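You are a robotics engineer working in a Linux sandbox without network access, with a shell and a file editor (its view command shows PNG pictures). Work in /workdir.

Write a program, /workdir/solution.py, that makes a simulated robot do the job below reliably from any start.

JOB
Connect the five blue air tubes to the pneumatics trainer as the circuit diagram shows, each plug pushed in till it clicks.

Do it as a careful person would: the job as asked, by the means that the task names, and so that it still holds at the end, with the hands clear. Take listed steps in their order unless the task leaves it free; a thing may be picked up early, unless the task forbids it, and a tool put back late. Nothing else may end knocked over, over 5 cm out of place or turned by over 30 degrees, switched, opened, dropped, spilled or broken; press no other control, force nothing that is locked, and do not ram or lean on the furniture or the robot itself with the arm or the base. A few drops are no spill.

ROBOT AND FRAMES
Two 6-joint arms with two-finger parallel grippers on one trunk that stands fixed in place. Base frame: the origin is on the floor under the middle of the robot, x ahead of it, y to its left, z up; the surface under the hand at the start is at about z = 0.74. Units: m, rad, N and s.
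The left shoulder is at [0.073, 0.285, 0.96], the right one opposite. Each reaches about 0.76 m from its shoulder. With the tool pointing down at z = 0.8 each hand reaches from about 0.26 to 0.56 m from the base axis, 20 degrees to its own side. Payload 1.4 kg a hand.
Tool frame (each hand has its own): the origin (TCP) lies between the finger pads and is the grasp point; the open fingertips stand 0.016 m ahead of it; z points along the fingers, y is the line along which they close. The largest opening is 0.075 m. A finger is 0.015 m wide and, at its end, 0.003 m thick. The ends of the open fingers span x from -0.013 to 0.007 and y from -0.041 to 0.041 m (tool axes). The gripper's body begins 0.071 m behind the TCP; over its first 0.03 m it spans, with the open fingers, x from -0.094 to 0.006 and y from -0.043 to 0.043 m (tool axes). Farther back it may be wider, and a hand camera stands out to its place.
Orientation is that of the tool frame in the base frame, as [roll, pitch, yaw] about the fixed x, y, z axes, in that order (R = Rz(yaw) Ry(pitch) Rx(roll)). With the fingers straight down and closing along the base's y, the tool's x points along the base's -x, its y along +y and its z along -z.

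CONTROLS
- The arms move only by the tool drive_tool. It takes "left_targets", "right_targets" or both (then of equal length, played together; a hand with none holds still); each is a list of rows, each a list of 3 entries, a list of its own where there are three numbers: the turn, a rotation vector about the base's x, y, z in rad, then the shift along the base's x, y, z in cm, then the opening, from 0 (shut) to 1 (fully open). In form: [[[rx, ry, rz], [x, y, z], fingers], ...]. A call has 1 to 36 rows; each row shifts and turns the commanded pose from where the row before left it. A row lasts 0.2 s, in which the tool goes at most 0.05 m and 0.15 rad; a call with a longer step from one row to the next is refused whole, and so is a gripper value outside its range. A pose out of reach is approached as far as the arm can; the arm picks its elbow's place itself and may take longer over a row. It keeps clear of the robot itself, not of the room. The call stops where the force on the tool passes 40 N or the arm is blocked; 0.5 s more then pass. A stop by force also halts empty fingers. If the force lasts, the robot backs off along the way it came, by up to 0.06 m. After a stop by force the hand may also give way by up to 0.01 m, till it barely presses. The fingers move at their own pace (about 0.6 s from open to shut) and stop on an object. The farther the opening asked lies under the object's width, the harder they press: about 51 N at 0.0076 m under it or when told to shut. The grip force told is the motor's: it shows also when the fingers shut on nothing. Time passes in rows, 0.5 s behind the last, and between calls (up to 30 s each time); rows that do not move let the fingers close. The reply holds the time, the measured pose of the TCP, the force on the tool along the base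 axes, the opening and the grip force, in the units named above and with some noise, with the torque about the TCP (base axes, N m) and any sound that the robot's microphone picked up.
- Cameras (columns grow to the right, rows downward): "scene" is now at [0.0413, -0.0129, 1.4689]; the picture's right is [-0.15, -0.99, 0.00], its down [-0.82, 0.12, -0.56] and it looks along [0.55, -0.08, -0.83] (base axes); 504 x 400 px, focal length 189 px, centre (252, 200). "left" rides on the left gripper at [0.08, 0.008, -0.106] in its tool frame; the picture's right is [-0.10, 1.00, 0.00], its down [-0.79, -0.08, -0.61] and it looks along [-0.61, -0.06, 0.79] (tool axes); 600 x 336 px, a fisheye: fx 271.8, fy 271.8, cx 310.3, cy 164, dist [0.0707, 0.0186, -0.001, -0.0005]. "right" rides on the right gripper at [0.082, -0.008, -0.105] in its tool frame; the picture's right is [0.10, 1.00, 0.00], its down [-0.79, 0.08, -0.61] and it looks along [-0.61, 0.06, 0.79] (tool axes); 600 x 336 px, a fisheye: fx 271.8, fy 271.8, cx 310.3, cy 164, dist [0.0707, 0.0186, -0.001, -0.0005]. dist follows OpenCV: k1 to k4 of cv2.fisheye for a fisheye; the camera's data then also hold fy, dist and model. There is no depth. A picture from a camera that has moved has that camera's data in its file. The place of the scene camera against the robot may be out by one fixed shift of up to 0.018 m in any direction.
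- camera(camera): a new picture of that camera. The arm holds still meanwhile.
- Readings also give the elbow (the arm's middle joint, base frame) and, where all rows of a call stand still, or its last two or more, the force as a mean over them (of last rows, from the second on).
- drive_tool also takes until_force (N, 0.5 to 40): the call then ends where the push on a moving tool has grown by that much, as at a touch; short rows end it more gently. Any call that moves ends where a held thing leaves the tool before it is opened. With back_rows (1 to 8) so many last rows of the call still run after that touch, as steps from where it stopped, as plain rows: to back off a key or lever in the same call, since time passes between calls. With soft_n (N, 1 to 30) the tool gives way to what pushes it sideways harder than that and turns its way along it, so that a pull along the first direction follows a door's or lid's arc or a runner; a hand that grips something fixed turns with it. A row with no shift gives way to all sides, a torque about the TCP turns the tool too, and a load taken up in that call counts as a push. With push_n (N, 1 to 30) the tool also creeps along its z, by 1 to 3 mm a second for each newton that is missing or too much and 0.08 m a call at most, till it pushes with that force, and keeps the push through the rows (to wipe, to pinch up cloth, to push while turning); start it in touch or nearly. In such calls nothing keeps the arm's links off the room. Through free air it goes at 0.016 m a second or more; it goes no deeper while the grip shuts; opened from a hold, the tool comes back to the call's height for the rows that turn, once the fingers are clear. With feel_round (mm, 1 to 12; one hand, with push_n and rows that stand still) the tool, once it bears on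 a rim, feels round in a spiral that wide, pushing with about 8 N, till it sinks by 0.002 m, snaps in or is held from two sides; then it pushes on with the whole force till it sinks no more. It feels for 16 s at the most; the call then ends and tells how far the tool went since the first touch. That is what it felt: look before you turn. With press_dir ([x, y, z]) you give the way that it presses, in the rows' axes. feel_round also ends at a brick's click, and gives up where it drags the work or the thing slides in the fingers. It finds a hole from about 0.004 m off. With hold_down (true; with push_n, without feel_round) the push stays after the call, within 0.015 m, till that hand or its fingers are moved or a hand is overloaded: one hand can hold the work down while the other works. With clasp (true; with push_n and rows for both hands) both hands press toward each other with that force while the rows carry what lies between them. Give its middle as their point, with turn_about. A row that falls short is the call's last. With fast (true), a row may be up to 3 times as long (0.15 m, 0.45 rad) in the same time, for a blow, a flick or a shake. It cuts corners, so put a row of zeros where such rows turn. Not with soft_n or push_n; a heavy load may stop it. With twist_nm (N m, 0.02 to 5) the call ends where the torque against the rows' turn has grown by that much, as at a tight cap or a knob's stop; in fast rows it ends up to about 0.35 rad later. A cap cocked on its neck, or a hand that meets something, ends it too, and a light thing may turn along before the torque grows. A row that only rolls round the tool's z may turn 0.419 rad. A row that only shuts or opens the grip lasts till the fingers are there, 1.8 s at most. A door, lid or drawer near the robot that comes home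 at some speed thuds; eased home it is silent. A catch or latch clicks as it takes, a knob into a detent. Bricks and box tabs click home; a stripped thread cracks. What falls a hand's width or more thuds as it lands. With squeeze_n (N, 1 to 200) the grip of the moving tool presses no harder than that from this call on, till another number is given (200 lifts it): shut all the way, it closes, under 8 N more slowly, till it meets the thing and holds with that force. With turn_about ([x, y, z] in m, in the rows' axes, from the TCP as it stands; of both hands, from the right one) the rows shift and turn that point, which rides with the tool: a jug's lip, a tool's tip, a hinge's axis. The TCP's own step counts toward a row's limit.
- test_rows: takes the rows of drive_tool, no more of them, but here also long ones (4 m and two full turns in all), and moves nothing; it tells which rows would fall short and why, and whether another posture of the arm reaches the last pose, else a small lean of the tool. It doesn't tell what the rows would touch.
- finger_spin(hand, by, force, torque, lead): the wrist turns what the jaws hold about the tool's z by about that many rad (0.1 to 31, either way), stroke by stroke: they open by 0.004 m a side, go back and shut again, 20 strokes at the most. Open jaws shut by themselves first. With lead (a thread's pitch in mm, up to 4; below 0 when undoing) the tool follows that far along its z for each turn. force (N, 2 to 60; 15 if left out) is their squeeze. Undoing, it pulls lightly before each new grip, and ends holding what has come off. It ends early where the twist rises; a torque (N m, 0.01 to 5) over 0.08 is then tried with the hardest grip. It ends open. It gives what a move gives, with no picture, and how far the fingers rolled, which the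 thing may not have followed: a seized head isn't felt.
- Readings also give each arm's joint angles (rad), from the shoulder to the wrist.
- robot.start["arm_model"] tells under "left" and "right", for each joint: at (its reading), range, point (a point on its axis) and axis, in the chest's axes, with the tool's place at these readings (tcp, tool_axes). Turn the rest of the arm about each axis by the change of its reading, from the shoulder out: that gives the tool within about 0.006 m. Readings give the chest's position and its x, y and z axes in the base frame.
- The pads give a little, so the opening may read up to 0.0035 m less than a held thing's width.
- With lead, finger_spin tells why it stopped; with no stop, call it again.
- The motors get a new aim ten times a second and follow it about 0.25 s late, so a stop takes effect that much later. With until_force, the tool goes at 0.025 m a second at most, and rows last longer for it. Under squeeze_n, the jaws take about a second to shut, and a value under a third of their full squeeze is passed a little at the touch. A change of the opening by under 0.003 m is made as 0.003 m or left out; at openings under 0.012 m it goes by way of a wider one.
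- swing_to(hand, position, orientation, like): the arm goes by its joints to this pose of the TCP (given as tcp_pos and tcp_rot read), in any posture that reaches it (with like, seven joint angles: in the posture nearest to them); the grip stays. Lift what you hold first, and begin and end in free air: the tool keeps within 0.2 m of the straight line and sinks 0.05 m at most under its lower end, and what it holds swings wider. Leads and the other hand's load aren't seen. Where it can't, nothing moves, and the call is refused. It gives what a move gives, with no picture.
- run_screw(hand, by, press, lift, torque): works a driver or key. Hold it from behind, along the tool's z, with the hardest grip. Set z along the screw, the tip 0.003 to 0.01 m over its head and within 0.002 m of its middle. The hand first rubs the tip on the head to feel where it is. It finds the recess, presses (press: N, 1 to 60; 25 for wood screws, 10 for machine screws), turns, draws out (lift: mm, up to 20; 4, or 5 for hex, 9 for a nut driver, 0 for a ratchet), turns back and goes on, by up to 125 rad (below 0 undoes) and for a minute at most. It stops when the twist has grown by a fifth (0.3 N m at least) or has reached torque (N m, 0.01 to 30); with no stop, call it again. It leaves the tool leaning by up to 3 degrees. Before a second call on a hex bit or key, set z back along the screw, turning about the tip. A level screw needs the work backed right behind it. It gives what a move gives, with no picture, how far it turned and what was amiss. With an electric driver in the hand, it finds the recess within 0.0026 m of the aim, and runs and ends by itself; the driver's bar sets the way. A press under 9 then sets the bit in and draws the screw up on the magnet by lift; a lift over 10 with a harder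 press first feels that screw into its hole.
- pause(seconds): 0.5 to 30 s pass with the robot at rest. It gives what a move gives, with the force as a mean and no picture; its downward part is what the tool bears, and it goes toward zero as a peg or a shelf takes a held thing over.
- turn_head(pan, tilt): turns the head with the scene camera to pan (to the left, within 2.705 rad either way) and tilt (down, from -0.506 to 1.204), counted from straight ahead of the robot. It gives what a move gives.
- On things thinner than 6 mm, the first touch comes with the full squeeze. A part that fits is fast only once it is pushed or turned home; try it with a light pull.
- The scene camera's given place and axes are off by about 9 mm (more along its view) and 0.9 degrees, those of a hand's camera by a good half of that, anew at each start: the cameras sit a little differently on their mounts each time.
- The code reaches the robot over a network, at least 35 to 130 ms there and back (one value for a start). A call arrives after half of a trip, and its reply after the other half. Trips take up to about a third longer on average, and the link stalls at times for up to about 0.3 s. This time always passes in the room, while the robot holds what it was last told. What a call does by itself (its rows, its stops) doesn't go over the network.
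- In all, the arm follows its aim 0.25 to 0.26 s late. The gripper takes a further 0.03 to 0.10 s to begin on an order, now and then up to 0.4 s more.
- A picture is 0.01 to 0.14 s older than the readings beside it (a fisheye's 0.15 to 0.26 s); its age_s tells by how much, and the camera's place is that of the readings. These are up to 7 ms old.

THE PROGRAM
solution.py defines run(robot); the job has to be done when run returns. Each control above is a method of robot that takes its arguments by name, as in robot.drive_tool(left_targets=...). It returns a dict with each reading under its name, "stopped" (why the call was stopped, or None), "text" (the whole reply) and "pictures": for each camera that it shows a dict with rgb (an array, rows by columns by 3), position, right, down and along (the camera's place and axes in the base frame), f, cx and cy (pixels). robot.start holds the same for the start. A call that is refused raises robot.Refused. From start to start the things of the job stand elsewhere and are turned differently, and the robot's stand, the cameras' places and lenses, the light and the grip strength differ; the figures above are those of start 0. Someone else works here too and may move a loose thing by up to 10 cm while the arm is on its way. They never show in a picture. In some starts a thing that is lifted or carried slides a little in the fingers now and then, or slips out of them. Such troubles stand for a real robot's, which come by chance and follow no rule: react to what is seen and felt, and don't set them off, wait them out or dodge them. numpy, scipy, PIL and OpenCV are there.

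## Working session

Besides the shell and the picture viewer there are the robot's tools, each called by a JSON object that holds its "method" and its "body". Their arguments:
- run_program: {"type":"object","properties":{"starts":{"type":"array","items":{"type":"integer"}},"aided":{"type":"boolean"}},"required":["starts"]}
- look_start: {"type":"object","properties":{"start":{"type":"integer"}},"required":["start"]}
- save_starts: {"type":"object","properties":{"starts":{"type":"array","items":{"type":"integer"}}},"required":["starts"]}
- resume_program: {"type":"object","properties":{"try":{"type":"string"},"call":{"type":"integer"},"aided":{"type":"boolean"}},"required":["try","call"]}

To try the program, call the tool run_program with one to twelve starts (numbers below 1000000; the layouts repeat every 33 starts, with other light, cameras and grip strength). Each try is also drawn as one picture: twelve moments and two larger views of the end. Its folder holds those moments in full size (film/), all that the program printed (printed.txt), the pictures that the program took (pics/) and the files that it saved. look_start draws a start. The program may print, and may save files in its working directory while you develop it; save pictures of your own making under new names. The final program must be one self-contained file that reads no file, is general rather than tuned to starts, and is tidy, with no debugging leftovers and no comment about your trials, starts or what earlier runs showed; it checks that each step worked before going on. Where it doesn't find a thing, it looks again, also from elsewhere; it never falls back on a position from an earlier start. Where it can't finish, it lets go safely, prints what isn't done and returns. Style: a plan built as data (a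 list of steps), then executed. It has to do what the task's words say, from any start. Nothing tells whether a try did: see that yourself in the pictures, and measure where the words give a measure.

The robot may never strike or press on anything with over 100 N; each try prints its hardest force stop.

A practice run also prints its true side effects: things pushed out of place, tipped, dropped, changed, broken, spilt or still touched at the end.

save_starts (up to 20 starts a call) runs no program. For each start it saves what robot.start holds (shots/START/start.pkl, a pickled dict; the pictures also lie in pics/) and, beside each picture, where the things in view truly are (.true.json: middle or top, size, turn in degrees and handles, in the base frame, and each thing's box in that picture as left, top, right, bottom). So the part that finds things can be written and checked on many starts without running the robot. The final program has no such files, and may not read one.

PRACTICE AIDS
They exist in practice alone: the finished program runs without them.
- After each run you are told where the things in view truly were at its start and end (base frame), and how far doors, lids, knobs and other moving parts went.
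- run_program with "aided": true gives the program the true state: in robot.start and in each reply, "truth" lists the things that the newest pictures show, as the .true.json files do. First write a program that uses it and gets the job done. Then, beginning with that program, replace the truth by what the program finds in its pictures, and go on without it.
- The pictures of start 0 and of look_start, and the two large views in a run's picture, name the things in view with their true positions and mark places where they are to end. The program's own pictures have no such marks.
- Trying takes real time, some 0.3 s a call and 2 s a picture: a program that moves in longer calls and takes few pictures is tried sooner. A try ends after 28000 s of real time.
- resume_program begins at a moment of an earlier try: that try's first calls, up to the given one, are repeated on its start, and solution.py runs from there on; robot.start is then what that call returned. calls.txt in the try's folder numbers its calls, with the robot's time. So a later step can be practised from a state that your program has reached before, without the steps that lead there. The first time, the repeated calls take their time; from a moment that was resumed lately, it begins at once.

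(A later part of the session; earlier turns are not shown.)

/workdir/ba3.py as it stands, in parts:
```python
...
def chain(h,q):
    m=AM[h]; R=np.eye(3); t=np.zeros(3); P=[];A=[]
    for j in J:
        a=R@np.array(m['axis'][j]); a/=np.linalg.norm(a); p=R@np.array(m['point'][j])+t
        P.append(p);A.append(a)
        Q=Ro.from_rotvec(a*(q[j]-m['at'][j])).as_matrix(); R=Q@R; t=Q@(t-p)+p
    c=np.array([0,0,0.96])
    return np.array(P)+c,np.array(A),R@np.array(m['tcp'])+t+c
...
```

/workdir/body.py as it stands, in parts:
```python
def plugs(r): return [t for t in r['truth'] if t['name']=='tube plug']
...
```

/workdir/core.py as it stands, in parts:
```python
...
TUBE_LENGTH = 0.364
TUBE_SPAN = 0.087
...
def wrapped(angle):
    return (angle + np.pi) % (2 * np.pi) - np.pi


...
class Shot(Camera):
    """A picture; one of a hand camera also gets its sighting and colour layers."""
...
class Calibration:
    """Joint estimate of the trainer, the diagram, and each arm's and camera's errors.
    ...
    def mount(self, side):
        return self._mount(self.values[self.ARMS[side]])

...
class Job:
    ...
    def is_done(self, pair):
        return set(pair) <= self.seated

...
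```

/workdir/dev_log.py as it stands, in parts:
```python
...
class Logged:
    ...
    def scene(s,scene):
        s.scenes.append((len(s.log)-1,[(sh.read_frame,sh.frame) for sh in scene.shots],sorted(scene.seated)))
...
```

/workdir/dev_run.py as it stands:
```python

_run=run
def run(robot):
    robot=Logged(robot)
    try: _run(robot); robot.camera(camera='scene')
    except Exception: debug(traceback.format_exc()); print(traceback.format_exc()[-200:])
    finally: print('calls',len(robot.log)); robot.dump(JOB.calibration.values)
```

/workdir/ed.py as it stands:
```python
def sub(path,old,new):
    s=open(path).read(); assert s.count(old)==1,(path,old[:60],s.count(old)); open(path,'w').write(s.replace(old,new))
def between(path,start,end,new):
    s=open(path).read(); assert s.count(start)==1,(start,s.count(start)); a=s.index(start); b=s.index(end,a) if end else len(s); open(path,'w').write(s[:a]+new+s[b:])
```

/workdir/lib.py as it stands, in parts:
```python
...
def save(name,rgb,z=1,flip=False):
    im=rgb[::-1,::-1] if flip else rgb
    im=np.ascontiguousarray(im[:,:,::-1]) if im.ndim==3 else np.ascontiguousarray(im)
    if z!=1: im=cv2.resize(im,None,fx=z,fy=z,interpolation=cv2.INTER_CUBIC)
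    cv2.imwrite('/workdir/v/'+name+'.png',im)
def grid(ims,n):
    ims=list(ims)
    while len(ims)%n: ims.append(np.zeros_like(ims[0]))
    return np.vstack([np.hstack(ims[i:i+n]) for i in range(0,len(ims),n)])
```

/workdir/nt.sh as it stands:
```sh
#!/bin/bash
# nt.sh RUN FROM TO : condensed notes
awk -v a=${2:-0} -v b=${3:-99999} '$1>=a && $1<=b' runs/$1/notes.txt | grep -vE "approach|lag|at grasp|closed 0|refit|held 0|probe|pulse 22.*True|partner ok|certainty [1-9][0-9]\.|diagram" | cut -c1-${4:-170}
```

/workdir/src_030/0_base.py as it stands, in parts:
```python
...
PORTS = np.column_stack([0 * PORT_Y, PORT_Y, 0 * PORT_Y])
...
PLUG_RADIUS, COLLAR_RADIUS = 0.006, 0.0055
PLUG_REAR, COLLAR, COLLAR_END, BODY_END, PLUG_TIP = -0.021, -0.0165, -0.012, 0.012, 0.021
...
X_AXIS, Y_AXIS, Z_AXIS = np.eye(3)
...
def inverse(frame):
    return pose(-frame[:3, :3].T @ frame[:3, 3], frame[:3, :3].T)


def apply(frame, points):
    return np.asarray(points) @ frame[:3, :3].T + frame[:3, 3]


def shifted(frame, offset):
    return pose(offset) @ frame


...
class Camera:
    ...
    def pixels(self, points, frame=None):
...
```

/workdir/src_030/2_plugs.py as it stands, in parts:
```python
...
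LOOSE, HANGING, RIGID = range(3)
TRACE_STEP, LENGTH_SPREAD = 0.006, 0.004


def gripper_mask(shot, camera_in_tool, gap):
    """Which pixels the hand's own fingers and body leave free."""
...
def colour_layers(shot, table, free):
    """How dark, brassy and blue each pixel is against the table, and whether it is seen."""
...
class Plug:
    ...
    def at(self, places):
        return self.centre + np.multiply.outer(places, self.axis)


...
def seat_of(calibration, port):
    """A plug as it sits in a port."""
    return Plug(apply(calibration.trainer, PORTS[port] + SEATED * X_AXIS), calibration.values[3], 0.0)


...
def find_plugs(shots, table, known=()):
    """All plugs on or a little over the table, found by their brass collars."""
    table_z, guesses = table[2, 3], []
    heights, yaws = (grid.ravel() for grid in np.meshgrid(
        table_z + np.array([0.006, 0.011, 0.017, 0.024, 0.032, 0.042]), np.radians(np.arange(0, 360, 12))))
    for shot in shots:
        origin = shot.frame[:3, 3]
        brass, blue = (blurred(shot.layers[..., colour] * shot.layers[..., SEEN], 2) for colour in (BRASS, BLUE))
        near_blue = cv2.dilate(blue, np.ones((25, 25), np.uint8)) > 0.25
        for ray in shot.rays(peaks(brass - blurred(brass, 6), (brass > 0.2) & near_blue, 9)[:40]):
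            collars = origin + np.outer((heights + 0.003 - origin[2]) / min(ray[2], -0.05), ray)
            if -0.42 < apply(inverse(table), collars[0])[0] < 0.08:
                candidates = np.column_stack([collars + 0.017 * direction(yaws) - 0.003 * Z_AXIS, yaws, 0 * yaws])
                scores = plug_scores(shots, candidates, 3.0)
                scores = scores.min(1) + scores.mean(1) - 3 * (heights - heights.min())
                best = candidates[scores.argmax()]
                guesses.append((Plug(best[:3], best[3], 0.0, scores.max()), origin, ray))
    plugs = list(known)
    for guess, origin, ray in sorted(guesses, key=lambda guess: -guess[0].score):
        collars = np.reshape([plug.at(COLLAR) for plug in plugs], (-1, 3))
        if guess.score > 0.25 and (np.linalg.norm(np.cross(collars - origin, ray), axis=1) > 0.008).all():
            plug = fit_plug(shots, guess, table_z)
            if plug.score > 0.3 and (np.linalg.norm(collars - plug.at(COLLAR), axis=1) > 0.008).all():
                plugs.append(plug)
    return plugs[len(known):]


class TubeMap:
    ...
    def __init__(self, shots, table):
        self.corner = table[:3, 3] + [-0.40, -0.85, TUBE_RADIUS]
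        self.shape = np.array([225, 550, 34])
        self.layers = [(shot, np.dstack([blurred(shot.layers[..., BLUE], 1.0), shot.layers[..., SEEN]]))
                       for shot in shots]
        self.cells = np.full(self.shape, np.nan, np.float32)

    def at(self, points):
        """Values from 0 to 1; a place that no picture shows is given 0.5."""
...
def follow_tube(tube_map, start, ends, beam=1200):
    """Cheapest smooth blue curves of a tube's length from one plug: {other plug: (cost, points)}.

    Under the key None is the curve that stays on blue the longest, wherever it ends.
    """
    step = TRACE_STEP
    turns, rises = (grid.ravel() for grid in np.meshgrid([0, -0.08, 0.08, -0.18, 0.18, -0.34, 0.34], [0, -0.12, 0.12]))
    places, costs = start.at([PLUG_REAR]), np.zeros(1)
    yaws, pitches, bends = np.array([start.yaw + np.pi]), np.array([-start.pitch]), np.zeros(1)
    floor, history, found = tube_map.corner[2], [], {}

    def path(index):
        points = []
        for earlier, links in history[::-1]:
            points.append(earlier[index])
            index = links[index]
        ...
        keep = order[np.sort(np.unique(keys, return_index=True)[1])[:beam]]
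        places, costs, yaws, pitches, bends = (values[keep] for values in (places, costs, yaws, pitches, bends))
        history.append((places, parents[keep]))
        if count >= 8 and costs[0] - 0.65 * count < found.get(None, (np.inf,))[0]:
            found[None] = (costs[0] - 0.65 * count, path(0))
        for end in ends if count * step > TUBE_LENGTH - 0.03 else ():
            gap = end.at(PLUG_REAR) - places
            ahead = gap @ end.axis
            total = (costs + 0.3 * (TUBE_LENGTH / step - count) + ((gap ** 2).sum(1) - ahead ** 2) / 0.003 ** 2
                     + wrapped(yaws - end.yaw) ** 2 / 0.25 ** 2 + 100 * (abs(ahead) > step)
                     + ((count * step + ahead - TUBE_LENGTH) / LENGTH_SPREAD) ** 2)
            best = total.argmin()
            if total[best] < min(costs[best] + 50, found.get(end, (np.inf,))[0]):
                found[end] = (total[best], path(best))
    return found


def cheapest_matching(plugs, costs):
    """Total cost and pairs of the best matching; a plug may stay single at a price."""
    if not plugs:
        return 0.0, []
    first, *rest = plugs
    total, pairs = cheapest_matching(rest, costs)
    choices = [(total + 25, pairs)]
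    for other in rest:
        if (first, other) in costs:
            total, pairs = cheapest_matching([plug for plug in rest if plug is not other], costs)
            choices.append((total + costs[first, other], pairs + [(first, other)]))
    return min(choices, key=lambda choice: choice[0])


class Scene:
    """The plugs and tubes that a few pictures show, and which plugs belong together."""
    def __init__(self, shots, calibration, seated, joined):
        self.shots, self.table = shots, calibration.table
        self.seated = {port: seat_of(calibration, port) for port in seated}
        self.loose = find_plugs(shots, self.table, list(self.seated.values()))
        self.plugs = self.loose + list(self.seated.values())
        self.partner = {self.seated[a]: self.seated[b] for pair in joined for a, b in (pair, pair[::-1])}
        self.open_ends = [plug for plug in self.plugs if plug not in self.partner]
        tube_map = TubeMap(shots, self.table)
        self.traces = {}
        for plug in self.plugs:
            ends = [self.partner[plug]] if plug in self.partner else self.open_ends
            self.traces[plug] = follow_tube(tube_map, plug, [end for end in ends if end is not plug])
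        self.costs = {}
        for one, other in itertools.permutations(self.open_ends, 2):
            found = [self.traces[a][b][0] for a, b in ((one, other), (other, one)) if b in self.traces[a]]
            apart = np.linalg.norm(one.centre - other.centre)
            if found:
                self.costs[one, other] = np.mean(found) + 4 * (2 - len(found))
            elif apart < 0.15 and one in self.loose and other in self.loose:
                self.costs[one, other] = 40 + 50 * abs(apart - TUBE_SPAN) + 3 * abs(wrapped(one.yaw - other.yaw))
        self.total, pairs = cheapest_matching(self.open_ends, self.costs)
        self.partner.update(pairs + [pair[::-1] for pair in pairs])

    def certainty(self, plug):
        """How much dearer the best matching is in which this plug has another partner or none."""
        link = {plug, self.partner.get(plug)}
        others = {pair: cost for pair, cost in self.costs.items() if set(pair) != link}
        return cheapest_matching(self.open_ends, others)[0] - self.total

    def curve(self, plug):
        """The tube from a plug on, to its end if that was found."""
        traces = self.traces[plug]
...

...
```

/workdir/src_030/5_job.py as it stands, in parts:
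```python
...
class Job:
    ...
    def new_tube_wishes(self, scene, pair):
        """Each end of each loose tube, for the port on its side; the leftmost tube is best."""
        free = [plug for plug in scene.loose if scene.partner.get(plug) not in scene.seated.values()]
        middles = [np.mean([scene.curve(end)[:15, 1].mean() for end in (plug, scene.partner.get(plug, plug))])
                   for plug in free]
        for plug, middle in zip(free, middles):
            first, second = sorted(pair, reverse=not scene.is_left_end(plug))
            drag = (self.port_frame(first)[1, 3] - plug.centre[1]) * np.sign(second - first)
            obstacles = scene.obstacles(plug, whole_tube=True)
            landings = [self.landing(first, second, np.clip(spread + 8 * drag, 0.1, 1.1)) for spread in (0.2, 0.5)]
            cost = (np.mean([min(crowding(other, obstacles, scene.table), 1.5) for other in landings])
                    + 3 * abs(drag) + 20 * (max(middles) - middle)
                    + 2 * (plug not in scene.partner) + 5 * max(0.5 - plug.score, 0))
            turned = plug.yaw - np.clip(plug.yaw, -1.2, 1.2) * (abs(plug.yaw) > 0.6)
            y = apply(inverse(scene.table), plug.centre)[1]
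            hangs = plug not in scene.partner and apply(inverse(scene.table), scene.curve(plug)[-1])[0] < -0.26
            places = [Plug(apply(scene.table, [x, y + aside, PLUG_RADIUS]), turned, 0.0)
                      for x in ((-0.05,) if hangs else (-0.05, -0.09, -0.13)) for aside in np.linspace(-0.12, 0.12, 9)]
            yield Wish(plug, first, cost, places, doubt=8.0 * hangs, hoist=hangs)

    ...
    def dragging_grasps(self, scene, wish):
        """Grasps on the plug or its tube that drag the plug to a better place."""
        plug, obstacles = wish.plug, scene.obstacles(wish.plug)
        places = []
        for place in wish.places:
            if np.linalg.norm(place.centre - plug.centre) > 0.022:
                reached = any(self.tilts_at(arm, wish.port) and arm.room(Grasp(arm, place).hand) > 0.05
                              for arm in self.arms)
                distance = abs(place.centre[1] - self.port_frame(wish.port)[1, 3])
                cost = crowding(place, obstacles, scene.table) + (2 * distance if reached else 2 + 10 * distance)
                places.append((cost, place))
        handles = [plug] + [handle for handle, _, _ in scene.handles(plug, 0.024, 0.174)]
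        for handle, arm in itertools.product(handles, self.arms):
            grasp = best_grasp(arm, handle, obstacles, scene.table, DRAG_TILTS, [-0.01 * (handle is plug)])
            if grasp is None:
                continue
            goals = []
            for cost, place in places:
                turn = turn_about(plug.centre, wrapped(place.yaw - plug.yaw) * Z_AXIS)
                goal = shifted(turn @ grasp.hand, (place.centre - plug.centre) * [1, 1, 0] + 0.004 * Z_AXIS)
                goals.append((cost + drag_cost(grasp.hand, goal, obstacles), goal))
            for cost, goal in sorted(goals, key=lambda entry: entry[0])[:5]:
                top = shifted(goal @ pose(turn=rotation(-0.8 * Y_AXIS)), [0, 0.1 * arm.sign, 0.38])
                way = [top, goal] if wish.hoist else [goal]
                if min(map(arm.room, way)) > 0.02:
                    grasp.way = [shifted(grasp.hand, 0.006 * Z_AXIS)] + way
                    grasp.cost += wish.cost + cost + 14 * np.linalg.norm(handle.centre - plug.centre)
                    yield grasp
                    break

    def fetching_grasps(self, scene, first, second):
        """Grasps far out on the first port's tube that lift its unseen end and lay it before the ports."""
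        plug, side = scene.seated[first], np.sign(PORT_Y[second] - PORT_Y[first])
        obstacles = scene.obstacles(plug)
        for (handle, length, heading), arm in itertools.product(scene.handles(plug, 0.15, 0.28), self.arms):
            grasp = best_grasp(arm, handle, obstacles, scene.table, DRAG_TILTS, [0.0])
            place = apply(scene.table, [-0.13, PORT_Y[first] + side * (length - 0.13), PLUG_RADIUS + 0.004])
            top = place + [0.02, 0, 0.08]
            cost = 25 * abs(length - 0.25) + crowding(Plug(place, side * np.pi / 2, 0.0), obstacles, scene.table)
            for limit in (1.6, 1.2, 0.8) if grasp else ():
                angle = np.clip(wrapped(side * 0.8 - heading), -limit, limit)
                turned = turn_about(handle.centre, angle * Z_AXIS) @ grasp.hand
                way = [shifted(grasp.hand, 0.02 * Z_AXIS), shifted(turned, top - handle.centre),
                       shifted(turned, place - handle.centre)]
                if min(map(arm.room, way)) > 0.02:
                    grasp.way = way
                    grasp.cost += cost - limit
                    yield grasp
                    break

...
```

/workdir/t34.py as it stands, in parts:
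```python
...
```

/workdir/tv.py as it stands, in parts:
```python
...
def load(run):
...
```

View /workdir/v/a.png

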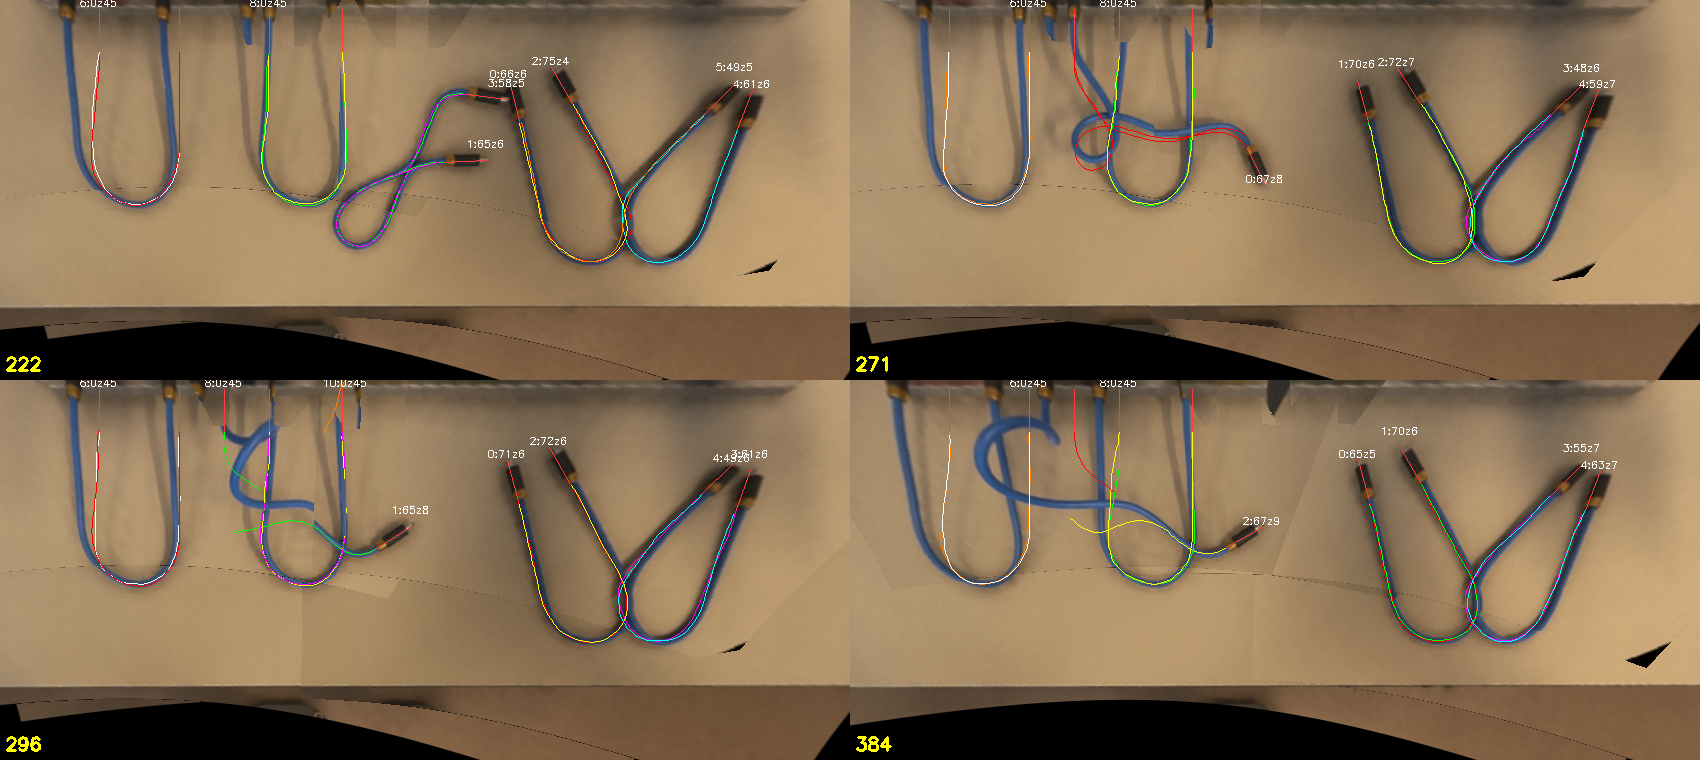

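```bash
cd /workdir && export OMP_NUM_THREADS=1 OPENBLAS_NUM_THREADS=1 && grep -E "GRASP" runs/030_start52/notes.txt | tail -4 && python3 - <<'E'
import pickle,numpy as np
log,_=pickle.load(open('runs/030_start52/log.pkl','rb'))
for i in list(range(388,392))+list(range(410,420)):
    n,k,r=log[i]
    if n=='camera': continue
    print(i,r['right_tcp_pos'],r['right_tcp_rot'],r['right_ft_force'],r['right_opening'],np.round(r['right_joint angles'],2))
for i in (384,422):
    while log[i][0]!='camera': i+=1
    print(i,[(np.round(t['centre'],3).tolist(),t['yaw'],t['tilt']) for t in log[i][2]['truth'] if t['name']=='tube plug' and abs(t['centre'][2]-0.785)>0.002])
print([ (t['name'],t.get('centre',t.get('top')),t['size']) for t in log[0][2]['truth'] if 'plug' not in t['name']][:12])
E
```

```text
337 GRASP [5, 8] right 8 [-0.215 -0.485  0.006] -1.4712 0.45 -0.01 0.03 0.0 None
383 GRASP [7, 9] right None [-0.124 -0.388  0.007] 0.1553 0.0 -0.01 0.03 3.0667 (3, array([ 0.07, -0.03,  0.  ,  0.  ,  0.  ,  0.  ]))
428 GRASP [7, 9] right 7 [-0.047 -0.404  0.006] 0.0292 0.45 -0.01 0.03 0.7548 None
464 GRASP [7, 9] right 9 [-0.043 -0.516  0.005] -0.3776 0.45 -0.01 0.03 0.0 None
388 [0.3554, -0.1864, 0.7591] [3.122, -0.1, -2.941] [0.1, -0.8, 0.6] 0.0304 [0.33 0.71 0.   1.82 0.71 1.54 0.13]
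389 [0.3556, -0.1864, 0.7587] [3.122, -0.098, -2.941] [1.1, -0.4, 0.3] 0.0107 [0.33 0.71 0.   1.82 0.7  1.54 0.13]
390 [0.3541, -0.1849, 0.7635] [3.122, -0.117, -2.934] [-5.0, -1.5, 0.5] 0.0107 [0.34 0.72 0.   1.79 0.74 1.54 0.13]
391 [0.361, -0.1923, 0.7908] [3.122, -0.065, -2.932] [0.8, 0.9, -0.4] 0.0107 [0.32 0.62 0.   1.82 0.77 1.54 0.11]
410 [0.4303, -0.258, 0.9389] [3.135, 0.262, -2.927] [0.2, -0.9, 1.0] 0.0107 [ 0.11  0.32  0.    1.61  0.96  1.54 -0.1 ]
411 [0.4291, -0.2506, 0.9086] [3.131, 0.195, -2.934] [-4.4, -0.6, -1.3] 0.0107 [ 0.13  0.4   0.    1.62  0.94  1.55 -0.08]
412 [0.4296, -0.2437, 0.8797] [3.13, 0.131, -2.934] [-5.4, -0.6, -0.8] 0.0107 [ 0.15  0.49  0.    1.6   0.92  1.55 -0.06]
413 [0.429, -0.2357, 0.851] [3.128, 0.069, -2.931] [4.0, 0.2, -0.6] 0.0107 [ 0.17  0.58  0.    1.58  0.91  1.55 -0.04]
414 [0.43, -0.2272, 0.822] [3.126, 0.008, -2.929] [-1.5, -0.8, 0.2] 0.0107 [ 0.19  0.69  0.    1.53  0.91  1.56 -0.02]
415 [0.4306, -0.221, 0.7935] [3.122, -0.049, -2.927] [-2.5, -0.9, 0.7] 0.0107 [ 0.2   0.8   0.    1.48  0.92  1.55 -0.01]
416 [0.4319, -0.2156, 0.7764] [3.124, -0.087, -2.93] [-2.7, -1.2, 1.9] 0.0107 [0.22 0.87 0.   1.42 0.94 1.55 0.  ]
417 [0.4319, -0.216, 0.7765] [3.124, -0.087, -2.93] [-0.3, 0.2, 0.2] 0.0107 [0.22 0.87 0.   1.42 0.94 1.55 0.  ]
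418 [0.4319, -0.2157, 0.7767] [3.122, -0.087, -2.93] [1.3, -0.2, 0.4] 0.0237 [0.22 0.87 0.   1.42 0.94 1.55 0.  ]
419 [0.434, -0.2156, 0.823] [3.122, -0.094, -2.931] [-0.5, 0.3, -1.8] 0.0237 [0.21 0.81 0.   1.34 1.09 1.55 0.  ]
385 [([0.243, -0.199, 0.529], 13.0, 19), ([0.365, -0.183, 0.747], -2.0, 86)]
422 [([0.454, -0.249, 0.746], 106.0, 91), ([0.444, -0.199, 0.746], 92.0, 90)]Traceback (most recent call last):
  File "<stdin>", line 10, in <module>
KeyError: 'size'
```

```bash
cd /workdir && export OMP_NUM_THREADS=1 OPENBLAS_NUM_THREADS=1 && cat > t40.py <<'E'
"""t40.py CORE RUN... : matching against truth on all survey scenes of aided runs"""
import sys,pickle,types,time,importlib,numpy as np
core=importlib.import_module(sys.argv[1]); globals().update({k:v for k,v in vars(core).items() if not k.startswith('_')})
def scenes(run):
    log,ex=pickle.load(open(f'runs/{run}/log.pkl','rb'))
    job=Job(types.SimpleNamespace(start=log[0][2])); job.calibration=Calibration(np.zeros(3),{a.side:a.chain.usual for a in job.arms}); job.circuit=[(0,1),(2,6),(3,4),(5,8),(7,9)]
    job.calibration.values=ex['extra']
    for a in job.arms: a.calibration=job.calibration
    for call,frames,seated in ex['scenes']:
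        cams=[i for i in range(call+1) if log[i][0]=='camera'][-len(frames):]; shots=[]
        for i,(rf,f) in zip(cams,frames):
            side=log[i][1]['camera']; arm=job.arms[side=='right']; s=Shot(log[i][2]['pictures'][side]); s.frame=f
            free=gripper_mask(s,arm.camera_in_tool@job.calibration.mount(side),log[i-1][2][side+'_opening']); s.layers=colour_layers(s,job.calibration.table,free); shots.append(s)
        job.seated=set(seated); job.busy=arm
        T=max(([t for t in (log[i][2].get('truth') or []) if t['name']=='tube plug'] for i in cams),key=len)
        yield call,job,shots,T
if __name__=='__main__':
  for run in sys.argv[2:]:
    n=bad=0; t0=time.time(); last=None
    for call,job,shots,T in scenes(run):
        C=np.array([t['centre'] for t in T])
        if len(T)%2 or not T or (last is not None and last.shape==C.shape and abs(last-C).max()<0.002): continue
        last=C
        sc=Scene(shots,job.calibration,job.seated,[p for p in job.circuit if job.is_done(p)]); n+=1
        ix={p:int(np.linalg.norm(C-p.centre,axis=1).argmin()) for p in sc.plugs if np.linalg.norm(C-p.centre,axis=1).min()<0.012}
        msg=[]
        for p in sc.open_ends:
            if p not in ix: continue
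            q=sc.partner.get(p); seen=(ix[p]^1) in ix.values(); S='S' if p not in sc.loose else ''
            if q is None and seen: msg.append(f'{S}{ix[p]} single')
            elif q is not None and ix.get(q,ix[p]^1)!=ix[p]^1: msg.append(f'{S}{ix[p]} WRONG{"" if seen else "(hidden)"} c{sc.certainty(p):.0f}')
        if msg: print(run,call,msg)
    print(run,n,'scenes',round((time.time()-t0)/max(n,1),1),'s',flush=True)
E
./build.sh dev_log.py dev_run.py; cp core.py core_old.py
python3 - <<'E'
from ed import *
p='src/2_plugs.py'
sub(p,"np.array([225, 550, 34])","np.array([225, 550, 50])")
between(p,"    turns, rises = (grid","    places, costs = start.at",'''    turns, rises = np.array(list(itertools.product([0, -0.08, 0.08, -0.18, 0.18, -0.34, 0.34], [0, -0.12, 0.12]))
                            + list(itertools.product([0, -0.2, 0.2], [-0.28, 0.28]))).T
''')
sub(p,"+ wrapped(yaws - end.yaw) ** 2 / 0.25 ** 2","+ wrapped(yaws - end.yaw) ** 2 / 0.25 ** 2")
between(p,"        self.costs = {}\n","        self.total, pairs",'''        costs = {pair: self.link_cost(*pair) for pair in itertools.permutations(self.open_ends, 2)}
        self.costs = {pair: cost for pair, cost in costs.items() if cost < 2 * SINGLE_COST}
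''')
sub(p,"    def certainty(self, plug):",'''    def link_cost(self, one, other):
        """How unlikely two plugs are the ends of one tube; a part of it may be hidden."""
        found = [self.traces[a][b][0] for a, b in ((one, other), (other, one)) if b in self.traces[a]]
        costs = [np.mean(found) + 4 * (2 - len(found))] if found else [np.inf]
        apart = np.linalg.norm(one.centre - other.centre)
        if apart < 0.15 and one in self.loose and other in self.loose and not found:
            costs.append(40 + 50 * abs(apart - TUBE_SPAN) + 3 * abs(wrapped(one.yaw - other.yaw)))
        first, second = self.traces[one][None][1], self.traces[other][None][1]
        unseen = TUBE_LENGTH - TRACE_STEP * (len(first) + len(second) - 2)
        if np.linalg.norm(first[-1] - second[-1]) < unseen + 0.01:
            costs.append(44 + 15 * unseen)
        return min(costs)

    def certainty(self, plug):''')
sub(p,"[(total + 25, pairs)]","[(total + SINGLE_COST, pairs)]")
sub(p,"TRACE_STEP, LENGTH_SPREAD = 0.006, 0.004\n","TRACE_STEP, LENGTH_SPREAD = 0.006, 0.004\nSINGLE_COST = 25\n")
E
./build.sh dev_log.py dev_run.py
R=$(ls -d runs/029_start* runs/030_start* | sed 's#runs/##' | tr '\n' ' ')
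(timeout 560 python3 t40.py core_old $R > /tmp/o1.txt 2>&1 &) ; timeout 560 python3 t40.py core $R > /tmp/o2.txt 2>&1; cat /tmp/o1.txt; echo; cat /tmp/o2.txt
```

```text
029_start36 12 scenes 3.3 s
029_start37 45 ['6 WRONG(hidden) c9', '8 WRONG c9', '9 single']
029_start37 11 scenes 3.1 s
029_start38 10 scenes 3.2 s
029_start39 45 ['8 WRONG(hidden) c13', '8 WRONG(hidden) c13']
029_start39 107 ['8 WRONG(hidden) c30', '8 WRONG(hidden) c30']
029_start39 14 scenes 3.3 s
029_start41 10 scenes 2.5 s
029_start44 10 scenes 2.5 s
030_start34 10 scenes 2.6 s
030_start51 11 scenes 3.2 s
030_start52 12 scenes 3.0 s
030_start55 11 scenes 3.2 s
030_start57 11 scenes 3.3 s
030_start58 296 ['4 single', 'S5 single']
030_start58 14 scenes 3.3 s
030_start59 13 scenes 3.4 s
030_start62 11 scenes 3.4 s
030_start63 10 scenes 3.6 s

029_start36 12 scenes 3.8 s
029_start37 45 ['6 WRONG(hidden) c5', '8 WRONG c5', '9 single']
029_start37 11 scenes 3.8 s
029_start38 10 scenes 3.8 s
029_start39 45 ['8 WRONG(hidden) c13', '8 WRONG(hidden) c13']
029_start39 107 ['8 WRONG(hidden) c30', '8 WRONG(hidden) c30']
029_start39 14 scenes 3.4 s
029_start41 10 scenes 2.9 s
029_start44 10 scenes 3.2 s
030_start34 10 scenes 3.8 s
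030_start51 11 scenes 3.7 s
030_start52 12 scenes 3.6 s
030_start55 11 scenes 3.6 s
030_start57 11 scenes 3.8 s
030_start58 296 ['4 single', 'S5 single']
030_start58 407 ['4 single', 'S5 single']
030_start58 518 ['4 single', 'S5 single']
030_start58 559 ['4 single', 'S5 single']
030_start58 14 scenes 4.2 s
030_start59 13 scenes 4.1 s
```

```bash
cd /workdir && export OMP_NUM_THREADS=1 OPENBLAS_NUM_THREADS=1 && cat > t41.py <<'E'
"""t41.py CORE RUN call : raw shots with traces of open ends"""
import sys,lib
from t40 import *
for call,job,shots,T in scenes(sys.argv[2]):
    if call!=int(sys.argv[3]): continue
    sc=Scene(shots,job.calibration,job.seated,[p for p in job.circuit if job.is_done(p)]); ims=[]
    ends=[p for p in sc.open_ends if p not in sc.partner or p not in sc.loose or sc.partner[p] not in sc.loose]
    for p in ends:
        c=sc.traces[p][None][1]; print(sc.plugs.index(p),len(c)*0.006,apply(inverse(sc.table),c[-1]).round(3),{(sc.plugs.index(k) if k else k):round(v[0],1) for k,v in sc.traces[p].items()})
    for s in shots:
        im=np.ascontiguousarray(s.rgb.astype(np.uint8))
        for p,col in zip(ends,[(255,0,0),(0,255,0),(255,255,0),(255,0,255),(0,255,255),(255,255,255)]):
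            cv2.polylines(im,[np.int32(s.pixels(sc.curve(p)))],False,col,1)
        ims.append(im[::-1,::-1])
    lib.save('a',lib.grid(ims,2),1.3)
E
python3 t41.py core 030_start58 407; python3 t41.py core_old 030_start58 407;  python3 t41.py core 030_start58 296
```

```text
2 0.264 [-0.125 -0.185  0.124] {None: np.float64(-16.3)}
7 0.15 [-0.131 -0.177  0.121] {None: np.float64(-8.6)}
2 0.222 [-0.141 -0.16   0.1  ] {None: np.float64(-14.8)}
7 0.354 [-0.138 -0.311  0.003] {None: np.float64(-8.9), 2: np.float64(32.5)}
0 0.384 [-0.03  -0.12   0.036] {None: np.float64(-18.4)}
5 0.216 [-0.072 -0.234  0.13 ] {None: np.float64(3.3)}
8 0.162 [-0.127 -0.155  0.139] {None: np.float64(-7.6)}
```

View /workdir/v/a.png

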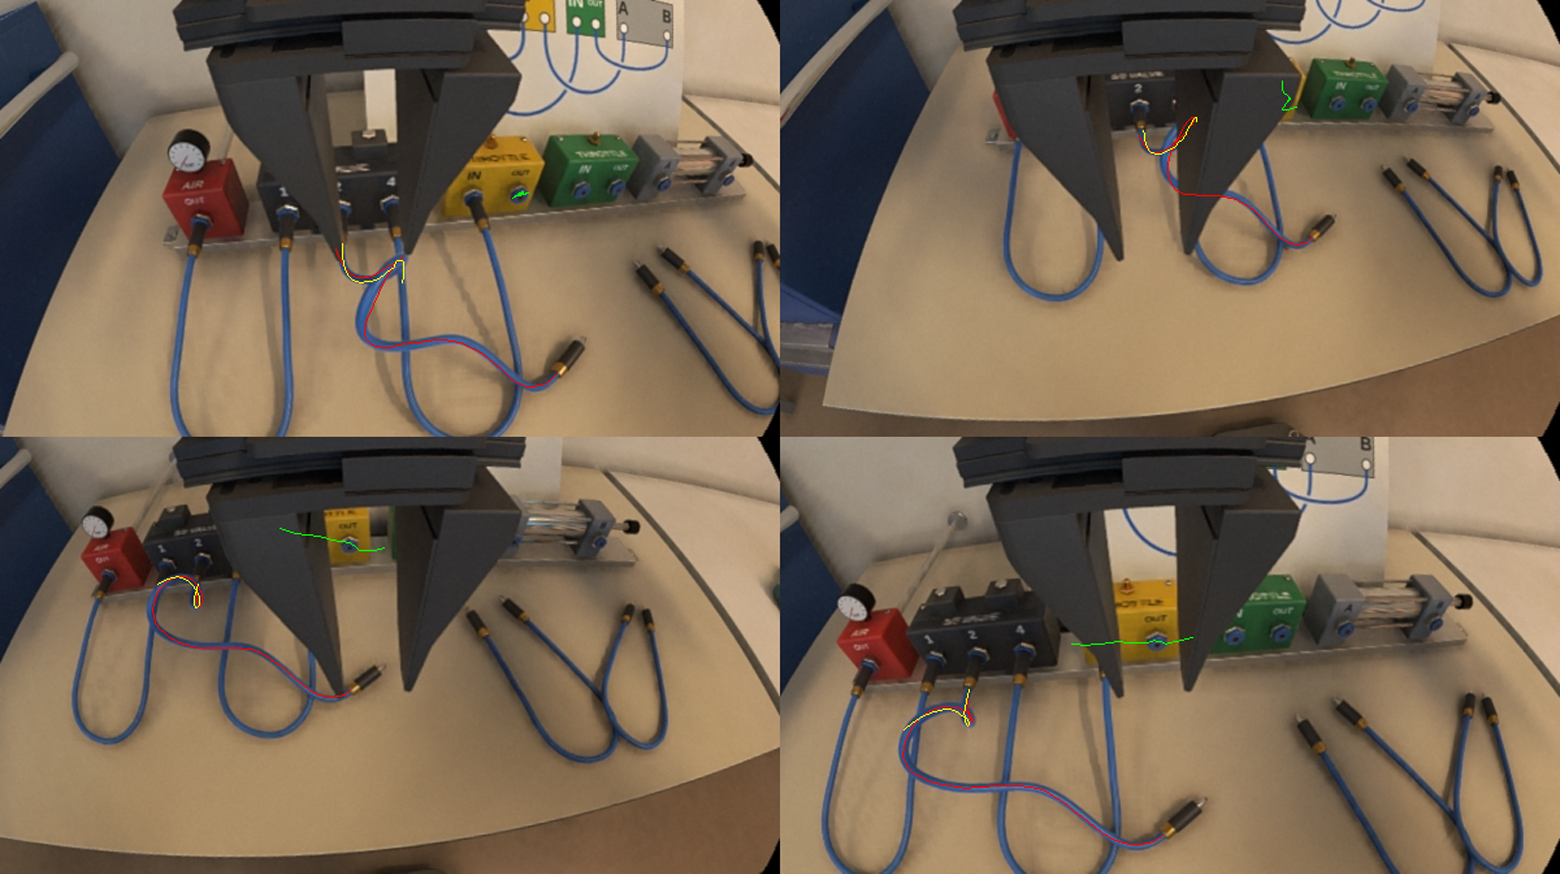

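```bash
cd /workdir && export OMP_NUM_THREADS=1 OPENBLAS_NUM_THREADS=1 && python3 - <<'E'
from ed import *
p='src/2_plugs.py'
sub(p,'''            total = (costs + 0.3 * (TUBE_LENGTH / step - count) + ((gap ** 2).sum(1) - ahead ** 2) / 0.003 ** 2
                     + wrapped(yaws - end.yaw) ** 2 / 0.25 ** 2 + 100 * (abs(ahead) > step)
''','''            askew = wrapped(yaws + np.pi * (np.cos(pitches) < 0) - end.yaw)
            total = (costs + 0.3 * (TUBE_LENGTH / step - count) + ((gap ** 2).sum(1) - ahead ** 2) / 0.003 ** 2
                     + (askew / 0.25) ** 2 + 100 * (abs(ahead) > step)
''')
between(p,"        first, second = self.traces[one][None]","        return min(costs)",'''        count = round(TUBE_LENGTH / TRACE_STEP)
        first, second = (self.traces[plug][None][1][:count] for plug in (one, other))
        overlap = max(len(first) + len(second) - count, 1)
        unseen = TRACE_STEP * (count + overlap - len(first) - len(second))
        if np.linalg.norm(first[-overlap:] - second[-overlap:][::-1], axis=1).min() < unseen + 0.015:
            costs.append(42 + 20 * unseen)
''')
E
./build.sh dev_log.py dev_run.py
cat > t42.py <<'E'
"""false plugs"""
from t40 import *
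for run in sys.argv[2:]:
  for call,job,shots,T in scenes(run):
    C=np.array([t['centre'] for t in T]).reshape(-1,3); tb=job.calibration.table
    for p in find_plugs(shots,tb,[seat_of(job.calibration,k) for k in job.seated]):
        q=apply(inverse(tb),p.centre); d=np.linalg.norm(C-p.centre,axis=1).min(initial=1)
        if d>0.012 or q[0]>-0.005: print(run,call,'FALSE' if d>0.012 else 'true',q.round(3),round(p.yaw,2),round(p.pitch,2),round(p.score,2),flush=True)
E
R=$(ls -d runs/029_start* runs/030_start* | sed 's#runs/##' | tr '\n' ' ')
(timeout 560 python3 t42.py core $R > /tmp/o1.txt 2>&1 &) ; timeout 560 python3 t40.py core 030_start58 030_start57 029_start36 029_start37 029_start39 030_start62 030_start63 030_start52 > /tmp/o2.txt 2>&1; cat /tmp/o1.txt; echo; cat /tmp/o2.txt
```

```text
029_start39 80 FALSE [-0.184 -0.594  0.023] -0.22 0.16 0.58
029_start39 128 FALSE [-0.19  -0.596  0.022] -0.65 -0.08 0.54
029_start41 159 FALSE [-0.018 -0.268  0.032] 2.5 -0.37 0.34
029_start44 45 FALSE [-0.129 -0.585  0.013] 0.51 -0.01 0.7
029_start44 82 FALSE [-0.106 -0.612  0.038] 0.79 0.12 0.5
029_start44 196 FALSE [ 0.048 -0.345 -0.001] -1.69 0.04 0.36
030_start51 45 FALSE [-0.119 -0.574  0.012] -0.06 -0.03 0.65
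030_start51 205 FALSE [ 0.045 -0.343  0.008] -1.81 0.33 0.32
030_start55 221 FALSE [ 0.043 -0.346  0.005] -1.81 0.24 0.32
030_start57 239 FALSE [ 0.056 -0.35  -0.003] -1.7 0.23 0.33
030_start58 45 FALSE [-0.094 -0.627  0.015] -0.43 -0.09 0.54
030_start58 161 FALSE [ 0.042 -0.339  0.004] -1.82 0.12 0.3
030_start58 296 FALSE [ 0.043 -0.348  0.01 ] -1.85 0.39 0.35
030_start58 344 FALSE [ 0.044 -0.348  0.01 ] -1.77 0.34 0.32
030_start58 368 FALSE [ 0.043 -0.348  0.01 ] -1.77 0.31 0.32
030_start62 45 FALSE [-0.102 -0.572  0.023] 0.62 0.11 0.66
030_start62 268 FALSE [ 0.045 -0.347  0.007] -1.63 0.09 0.33
030_start63 45 FALSE [-0.173 -0.514  0.017] 0.42 -0.08 0.65
030_start63 80 FALSE [-0.173 -0.512  0.016] 0.6 0.01 0.73
030_start63 185 FALSE [ 0.046 -0.344  0.007] -1.67 0.17 0.31
030_start63 313 FALSE [ 0.017 -0.264  0.016] 0.01 0.01 0.32

030_start58 45 ['6 WRONG c3', '8 WRONG(hidden) c3']
030_start58 407 ['4 single', 'S5 single']
030_start58 518 ['4 single', 'S5 single']
030_start58 14 scenes 3.4 s
030_start57 11 scenes 3.2 s
029_start36 12 scenes 3.3 s
029_start37 45 ['6 WRONG(hidden) c4', '8 WRONG c4', '9 single']
029_start37 11 scenes 3.4 s
029_start39 45 ['8 WRONG(hidden) c13', '8 WRONG(hidden) c13']
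029_start39 107 ['8 WRONG(hidden) c30', '8 WRONG(hidden) c30']
029_start39 14 scenes 3.3 s
030_start62 11 scenes 3.8 s
030_start63 10 scenes 3.9 s
030_start52 12 scenes 3.6 s
```

```bash
cd /workdir && export OMP_NUM_THREADS=1 OPENBLAS_NUM_THREADS=1 && python3 - <<'E'
from ed import *
p='src/2_plugs.py'
sub(p,"axis=1).min() < unseen + 0.015:","axis=1).mean() < unseen + 0.045:")
sub(p,'''            if plug.score > 0.3 and (np.linalg''','''            least = 0.3 if apply(inverse(table), plug.centre)[0] < 0 else 0.45
            if plug.score > least and (np.linalg''')
sub(p,"np.array([225, 550, 50])","np.array([225, 550, 44])")
p='src/5_job.py'
sub(p,"way = [top, goal] if wish.hoist else [goal]","way = [top, shifted(goal, 0.015 * Z_AXIS)] if wish.hoist else [goal]")
sub(p,"side * (length - 0.13), PLUG_RADIUS + 0.004])","side * (length - 0.13), PLUG_RADIUS + 0.012])")
E
./build.sh dev_log.py dev_run.py
(timeout 560 python3 t40.py core 029_start38 029_start41 029_start44 030_start34 030_start51 030_start55 030_start59 > /tmp/o1.txt 2>&1 &) ; timeout 560 python3 t40.py core 030_start58 030_start57 029_start36 029_start37 029_start39 030_start62 030_start63 030_start52 > /tmp/o2.txt 2>&1; cat /tmp/o1.txt; echo; cat /tmp/o2.txt
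```

```text
029_start38 10 scenes 3.5 s
029_start41 10 scenes 3.4 s
029_start44 10 scenes 3.6 s
030_start34 10 scenes 3.3 s
030_start51 11 scenes 3.3 s
030_start55 11 scenes 3.5 s
030_start59 13 scenes 3.3 s

030_start58 518 ['4 single', 'S5 single']
030_start58 559 ['4 single', 'S5 single']
030_start58 14 scenes 3.5 s
030_start57 11 scenes 3.5 s
029_start36 12 scenes 3.3 s
029_start37 45 ['6 WRONG(hidden) c4', '8 WRONG c4', '9 single']
029_start37 11 scenes 3.2 s
029_start39 45 ['8 WRONG(hidden) c13', '8 WRONG(hidden) c13']
029_start39 107 ['8 WRONG(hidden) c30', '8 WRONG(hidden) c30']
029_start39 14 scenes 3.5 s
030_start62 11 scenes 3.5 s
030_start63 10 scenes 3.2 s
030_start52 12 scenes 3.1 s
```

```bash
cd /workdir && export OMP_NUM_THREADS=1 OPENBLAS_NUM_THREADS=1 && ./nt.sh 030_start58 520 700 150 | head -20; python3 t41.py core_old 030_start58 559; python3 t41.py core 030_start58 518;  python3 t41.py core 030_start58 559
```

```text
559 options [('r', 9, -0.21, 0.0)]
559 GRASP [7, 9] right 9 [-0.136 -0.564  0.006] -1.0711 0.45 -0.01 0.03 0.0 None
612 certainty 0.0
612 PARTNER NOT FOUND [0.426 0.015 0.747]
612 options []
612 no grasp
620 options [('r', 6, 0.014, 1.6), ('l', 6, 0.014, 2.2), ('l', None, 0.059, 3.0), ('l', None, 0.059, 3.0), ('l', None, 0.077, 3.4)]
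620 GRASP [2, 6] right 6 [-0.115 -0.34   0.008] -0.4924 0.3 -0.006 0.019 1.5911 None
0 0.372 [-0.029 -0.4    0.039] {None: np.float64(-30.2), 8: np.float64(9.6)}
1 0.3 [-0.035 -0.17   0.046] {None: np.float64(-18.9)}
4 0.384 [-0.163 -0.36   0.008] {None: np.float64(-15.7), 1: np.float64(27.7)}
8 0.372 [-0.146 -0.546  0.004] {None: np.float64(-29.5), 0: np.float64(10.1)}
2 0.3 [-0.038 -0.171  0.046] {None: np.float64(-18.1)}
5 0.384 [-0.205 -0.108  0.072] {None: np.float64(-8.2)}
0 0.372 [-0.029 -0.4    0.039] {None: np.float64(-30.2), 8: np.float64(9.6)}
1 0.312 [-0.039 -0.174  0.049] {None: np.float64(-18.0)}
4 0.366 [-0.041 -0.178  0.052] {None: np.float64(-12.3)}
8 0.372 [-0.146 -0.546  0.004] {None: np.float64(-29.5), 0: np.float64(10.1)}
```

View /workdir/v/a.png

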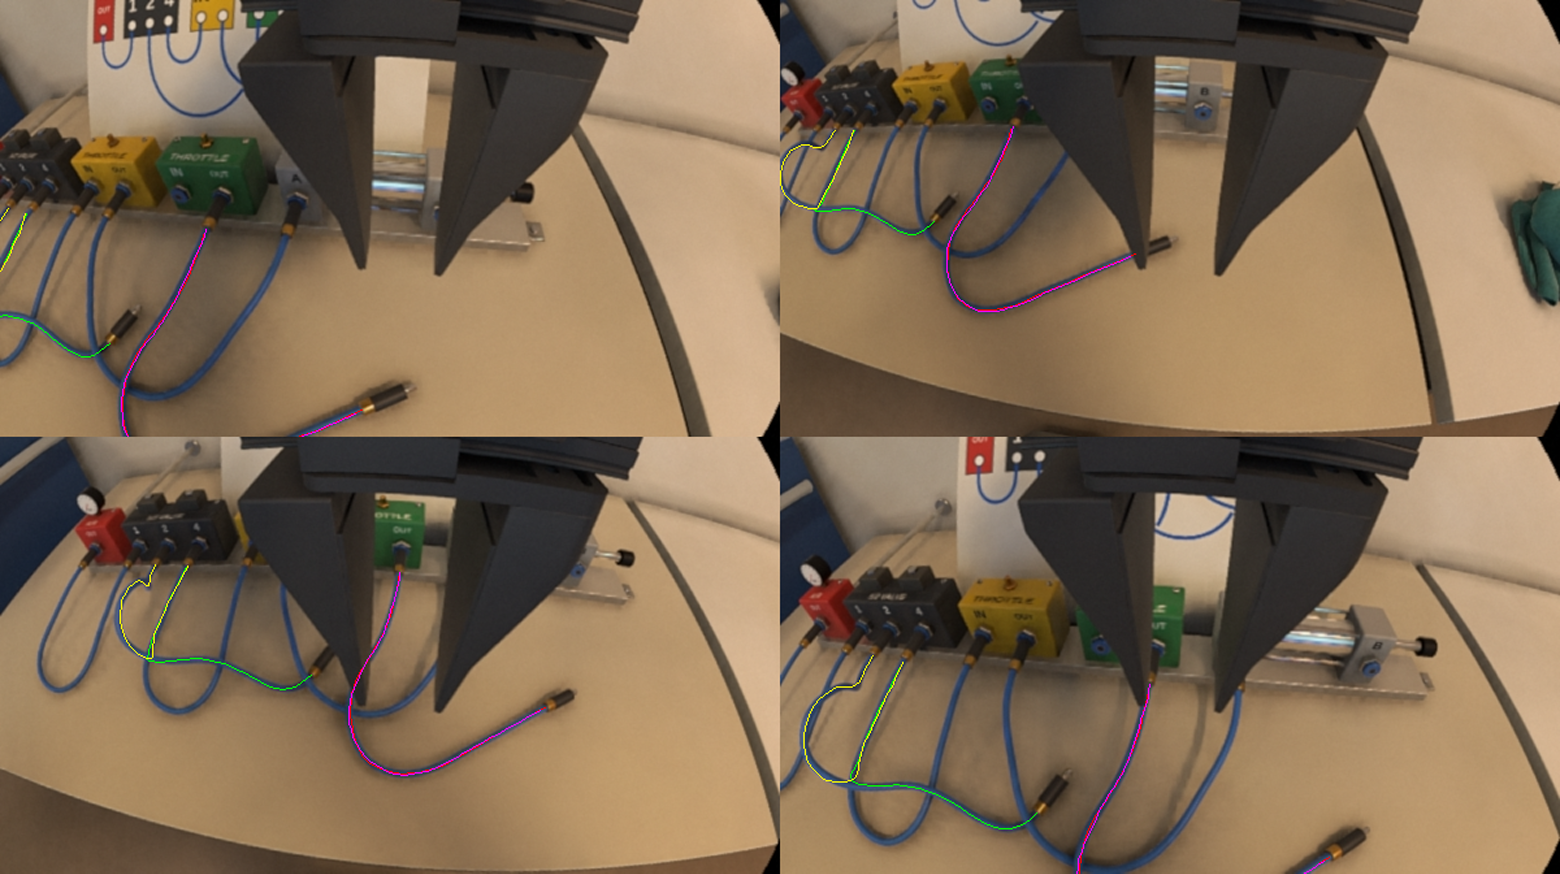

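```bash
cd /workdir && export OMP_NUM_THREADS=1 OPENBLAS_NUM_THREADS=1 && python3 - <<'E'
from ed import *
p='src/2_plugs.py'
sub(p,'''        self.partner.update(pairs + [pair[::-1] for pair in pairs])
''','''        single = tuple(plug for plug in self.open_ends if not any(plug in pair for pair in pairs))
        if len(self.plugs) == len(PORTS) and len(single) == 2 and self.within_reach(*single):
            pairs.append(single)
        self.partner.update(pairs + [pair[::-1] for pair in pairs])

    def within_reach(self, one, other):
        """Whether one tube could join two plugs of which one at least is loose."""
        apart = np.linalg.norm(one.at(PLUG_REAR) - other.at(PLUG_REAR))
        return apart < TUBE_LENGTH and (one in self.loose or other in self.loose)

    def is_unused(self, plug):
        """Whether a loose plug's other end is surely in no port."""
        if plug in self.partner:
            return self.partner[plug] in self.loose
        return not any(self.within_reach(plug, seat) for seat in self.seated.values() if seat not in self.partner)
''')
p='src/5_job.py'
sub(p,"free = [plug for plug in scene.loose if scene.partner.get(plug) not in scene.seated.values()]","free = [plug for plug in scene.loose if scene.is_unused(plug)]")
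E
./build.sh dev_log.py dev_run.py; python3 t40.py core 030_start58; python3 t34.py 030_start58 296 304 384 407 | cut -c1-200
```

```text
030_start58 14 scenes 3.9 s
certainty 26.6775
options [('l', 6, 0.059, 0.1), ('r', 6, 0.059, 0.3)]
296 GRASP [2, 6] left 6 [-0.138 -0.295  0.008] -0.9971 0.6 0.03 None t 4.1012 0.0406
certainty 8.0
options [('l', 6, 0.059, 0.1), ('r', 6, 0.059, 0.3)]
304 GRASP [2, 6] left 6 [-0.137 -0.295  0.007] -0.9927 0.6 0.03 None t 3.5434 0.026
options [('r', 8, -0.107, 0.2), ('l', 5, -0.06, 0.4), ('r', 5, -0.06, 0.7), ('r', 8, -0.289, 3.6), ('r', 5, -0.263, 4.5)]
384 GRASP [5, 8] right 8 [-0.066 -0.461  0.006] 0.5119 0.45 0.03 None t 3.9346 0.1261
options [('r', 8, -0.106, 0.2), ('l', 5, -0.059, 0.4), ('r', 5, -0.059, 0.7), ('r', 8, -0.289, 3.6), ('r', 5, -0.262, 4.4)]
407 GRASP [5, 8] right 8 [-0.067 -0.461  0.006] 0.5081 0.45 0.03 None t 3.8503 0.0684
```

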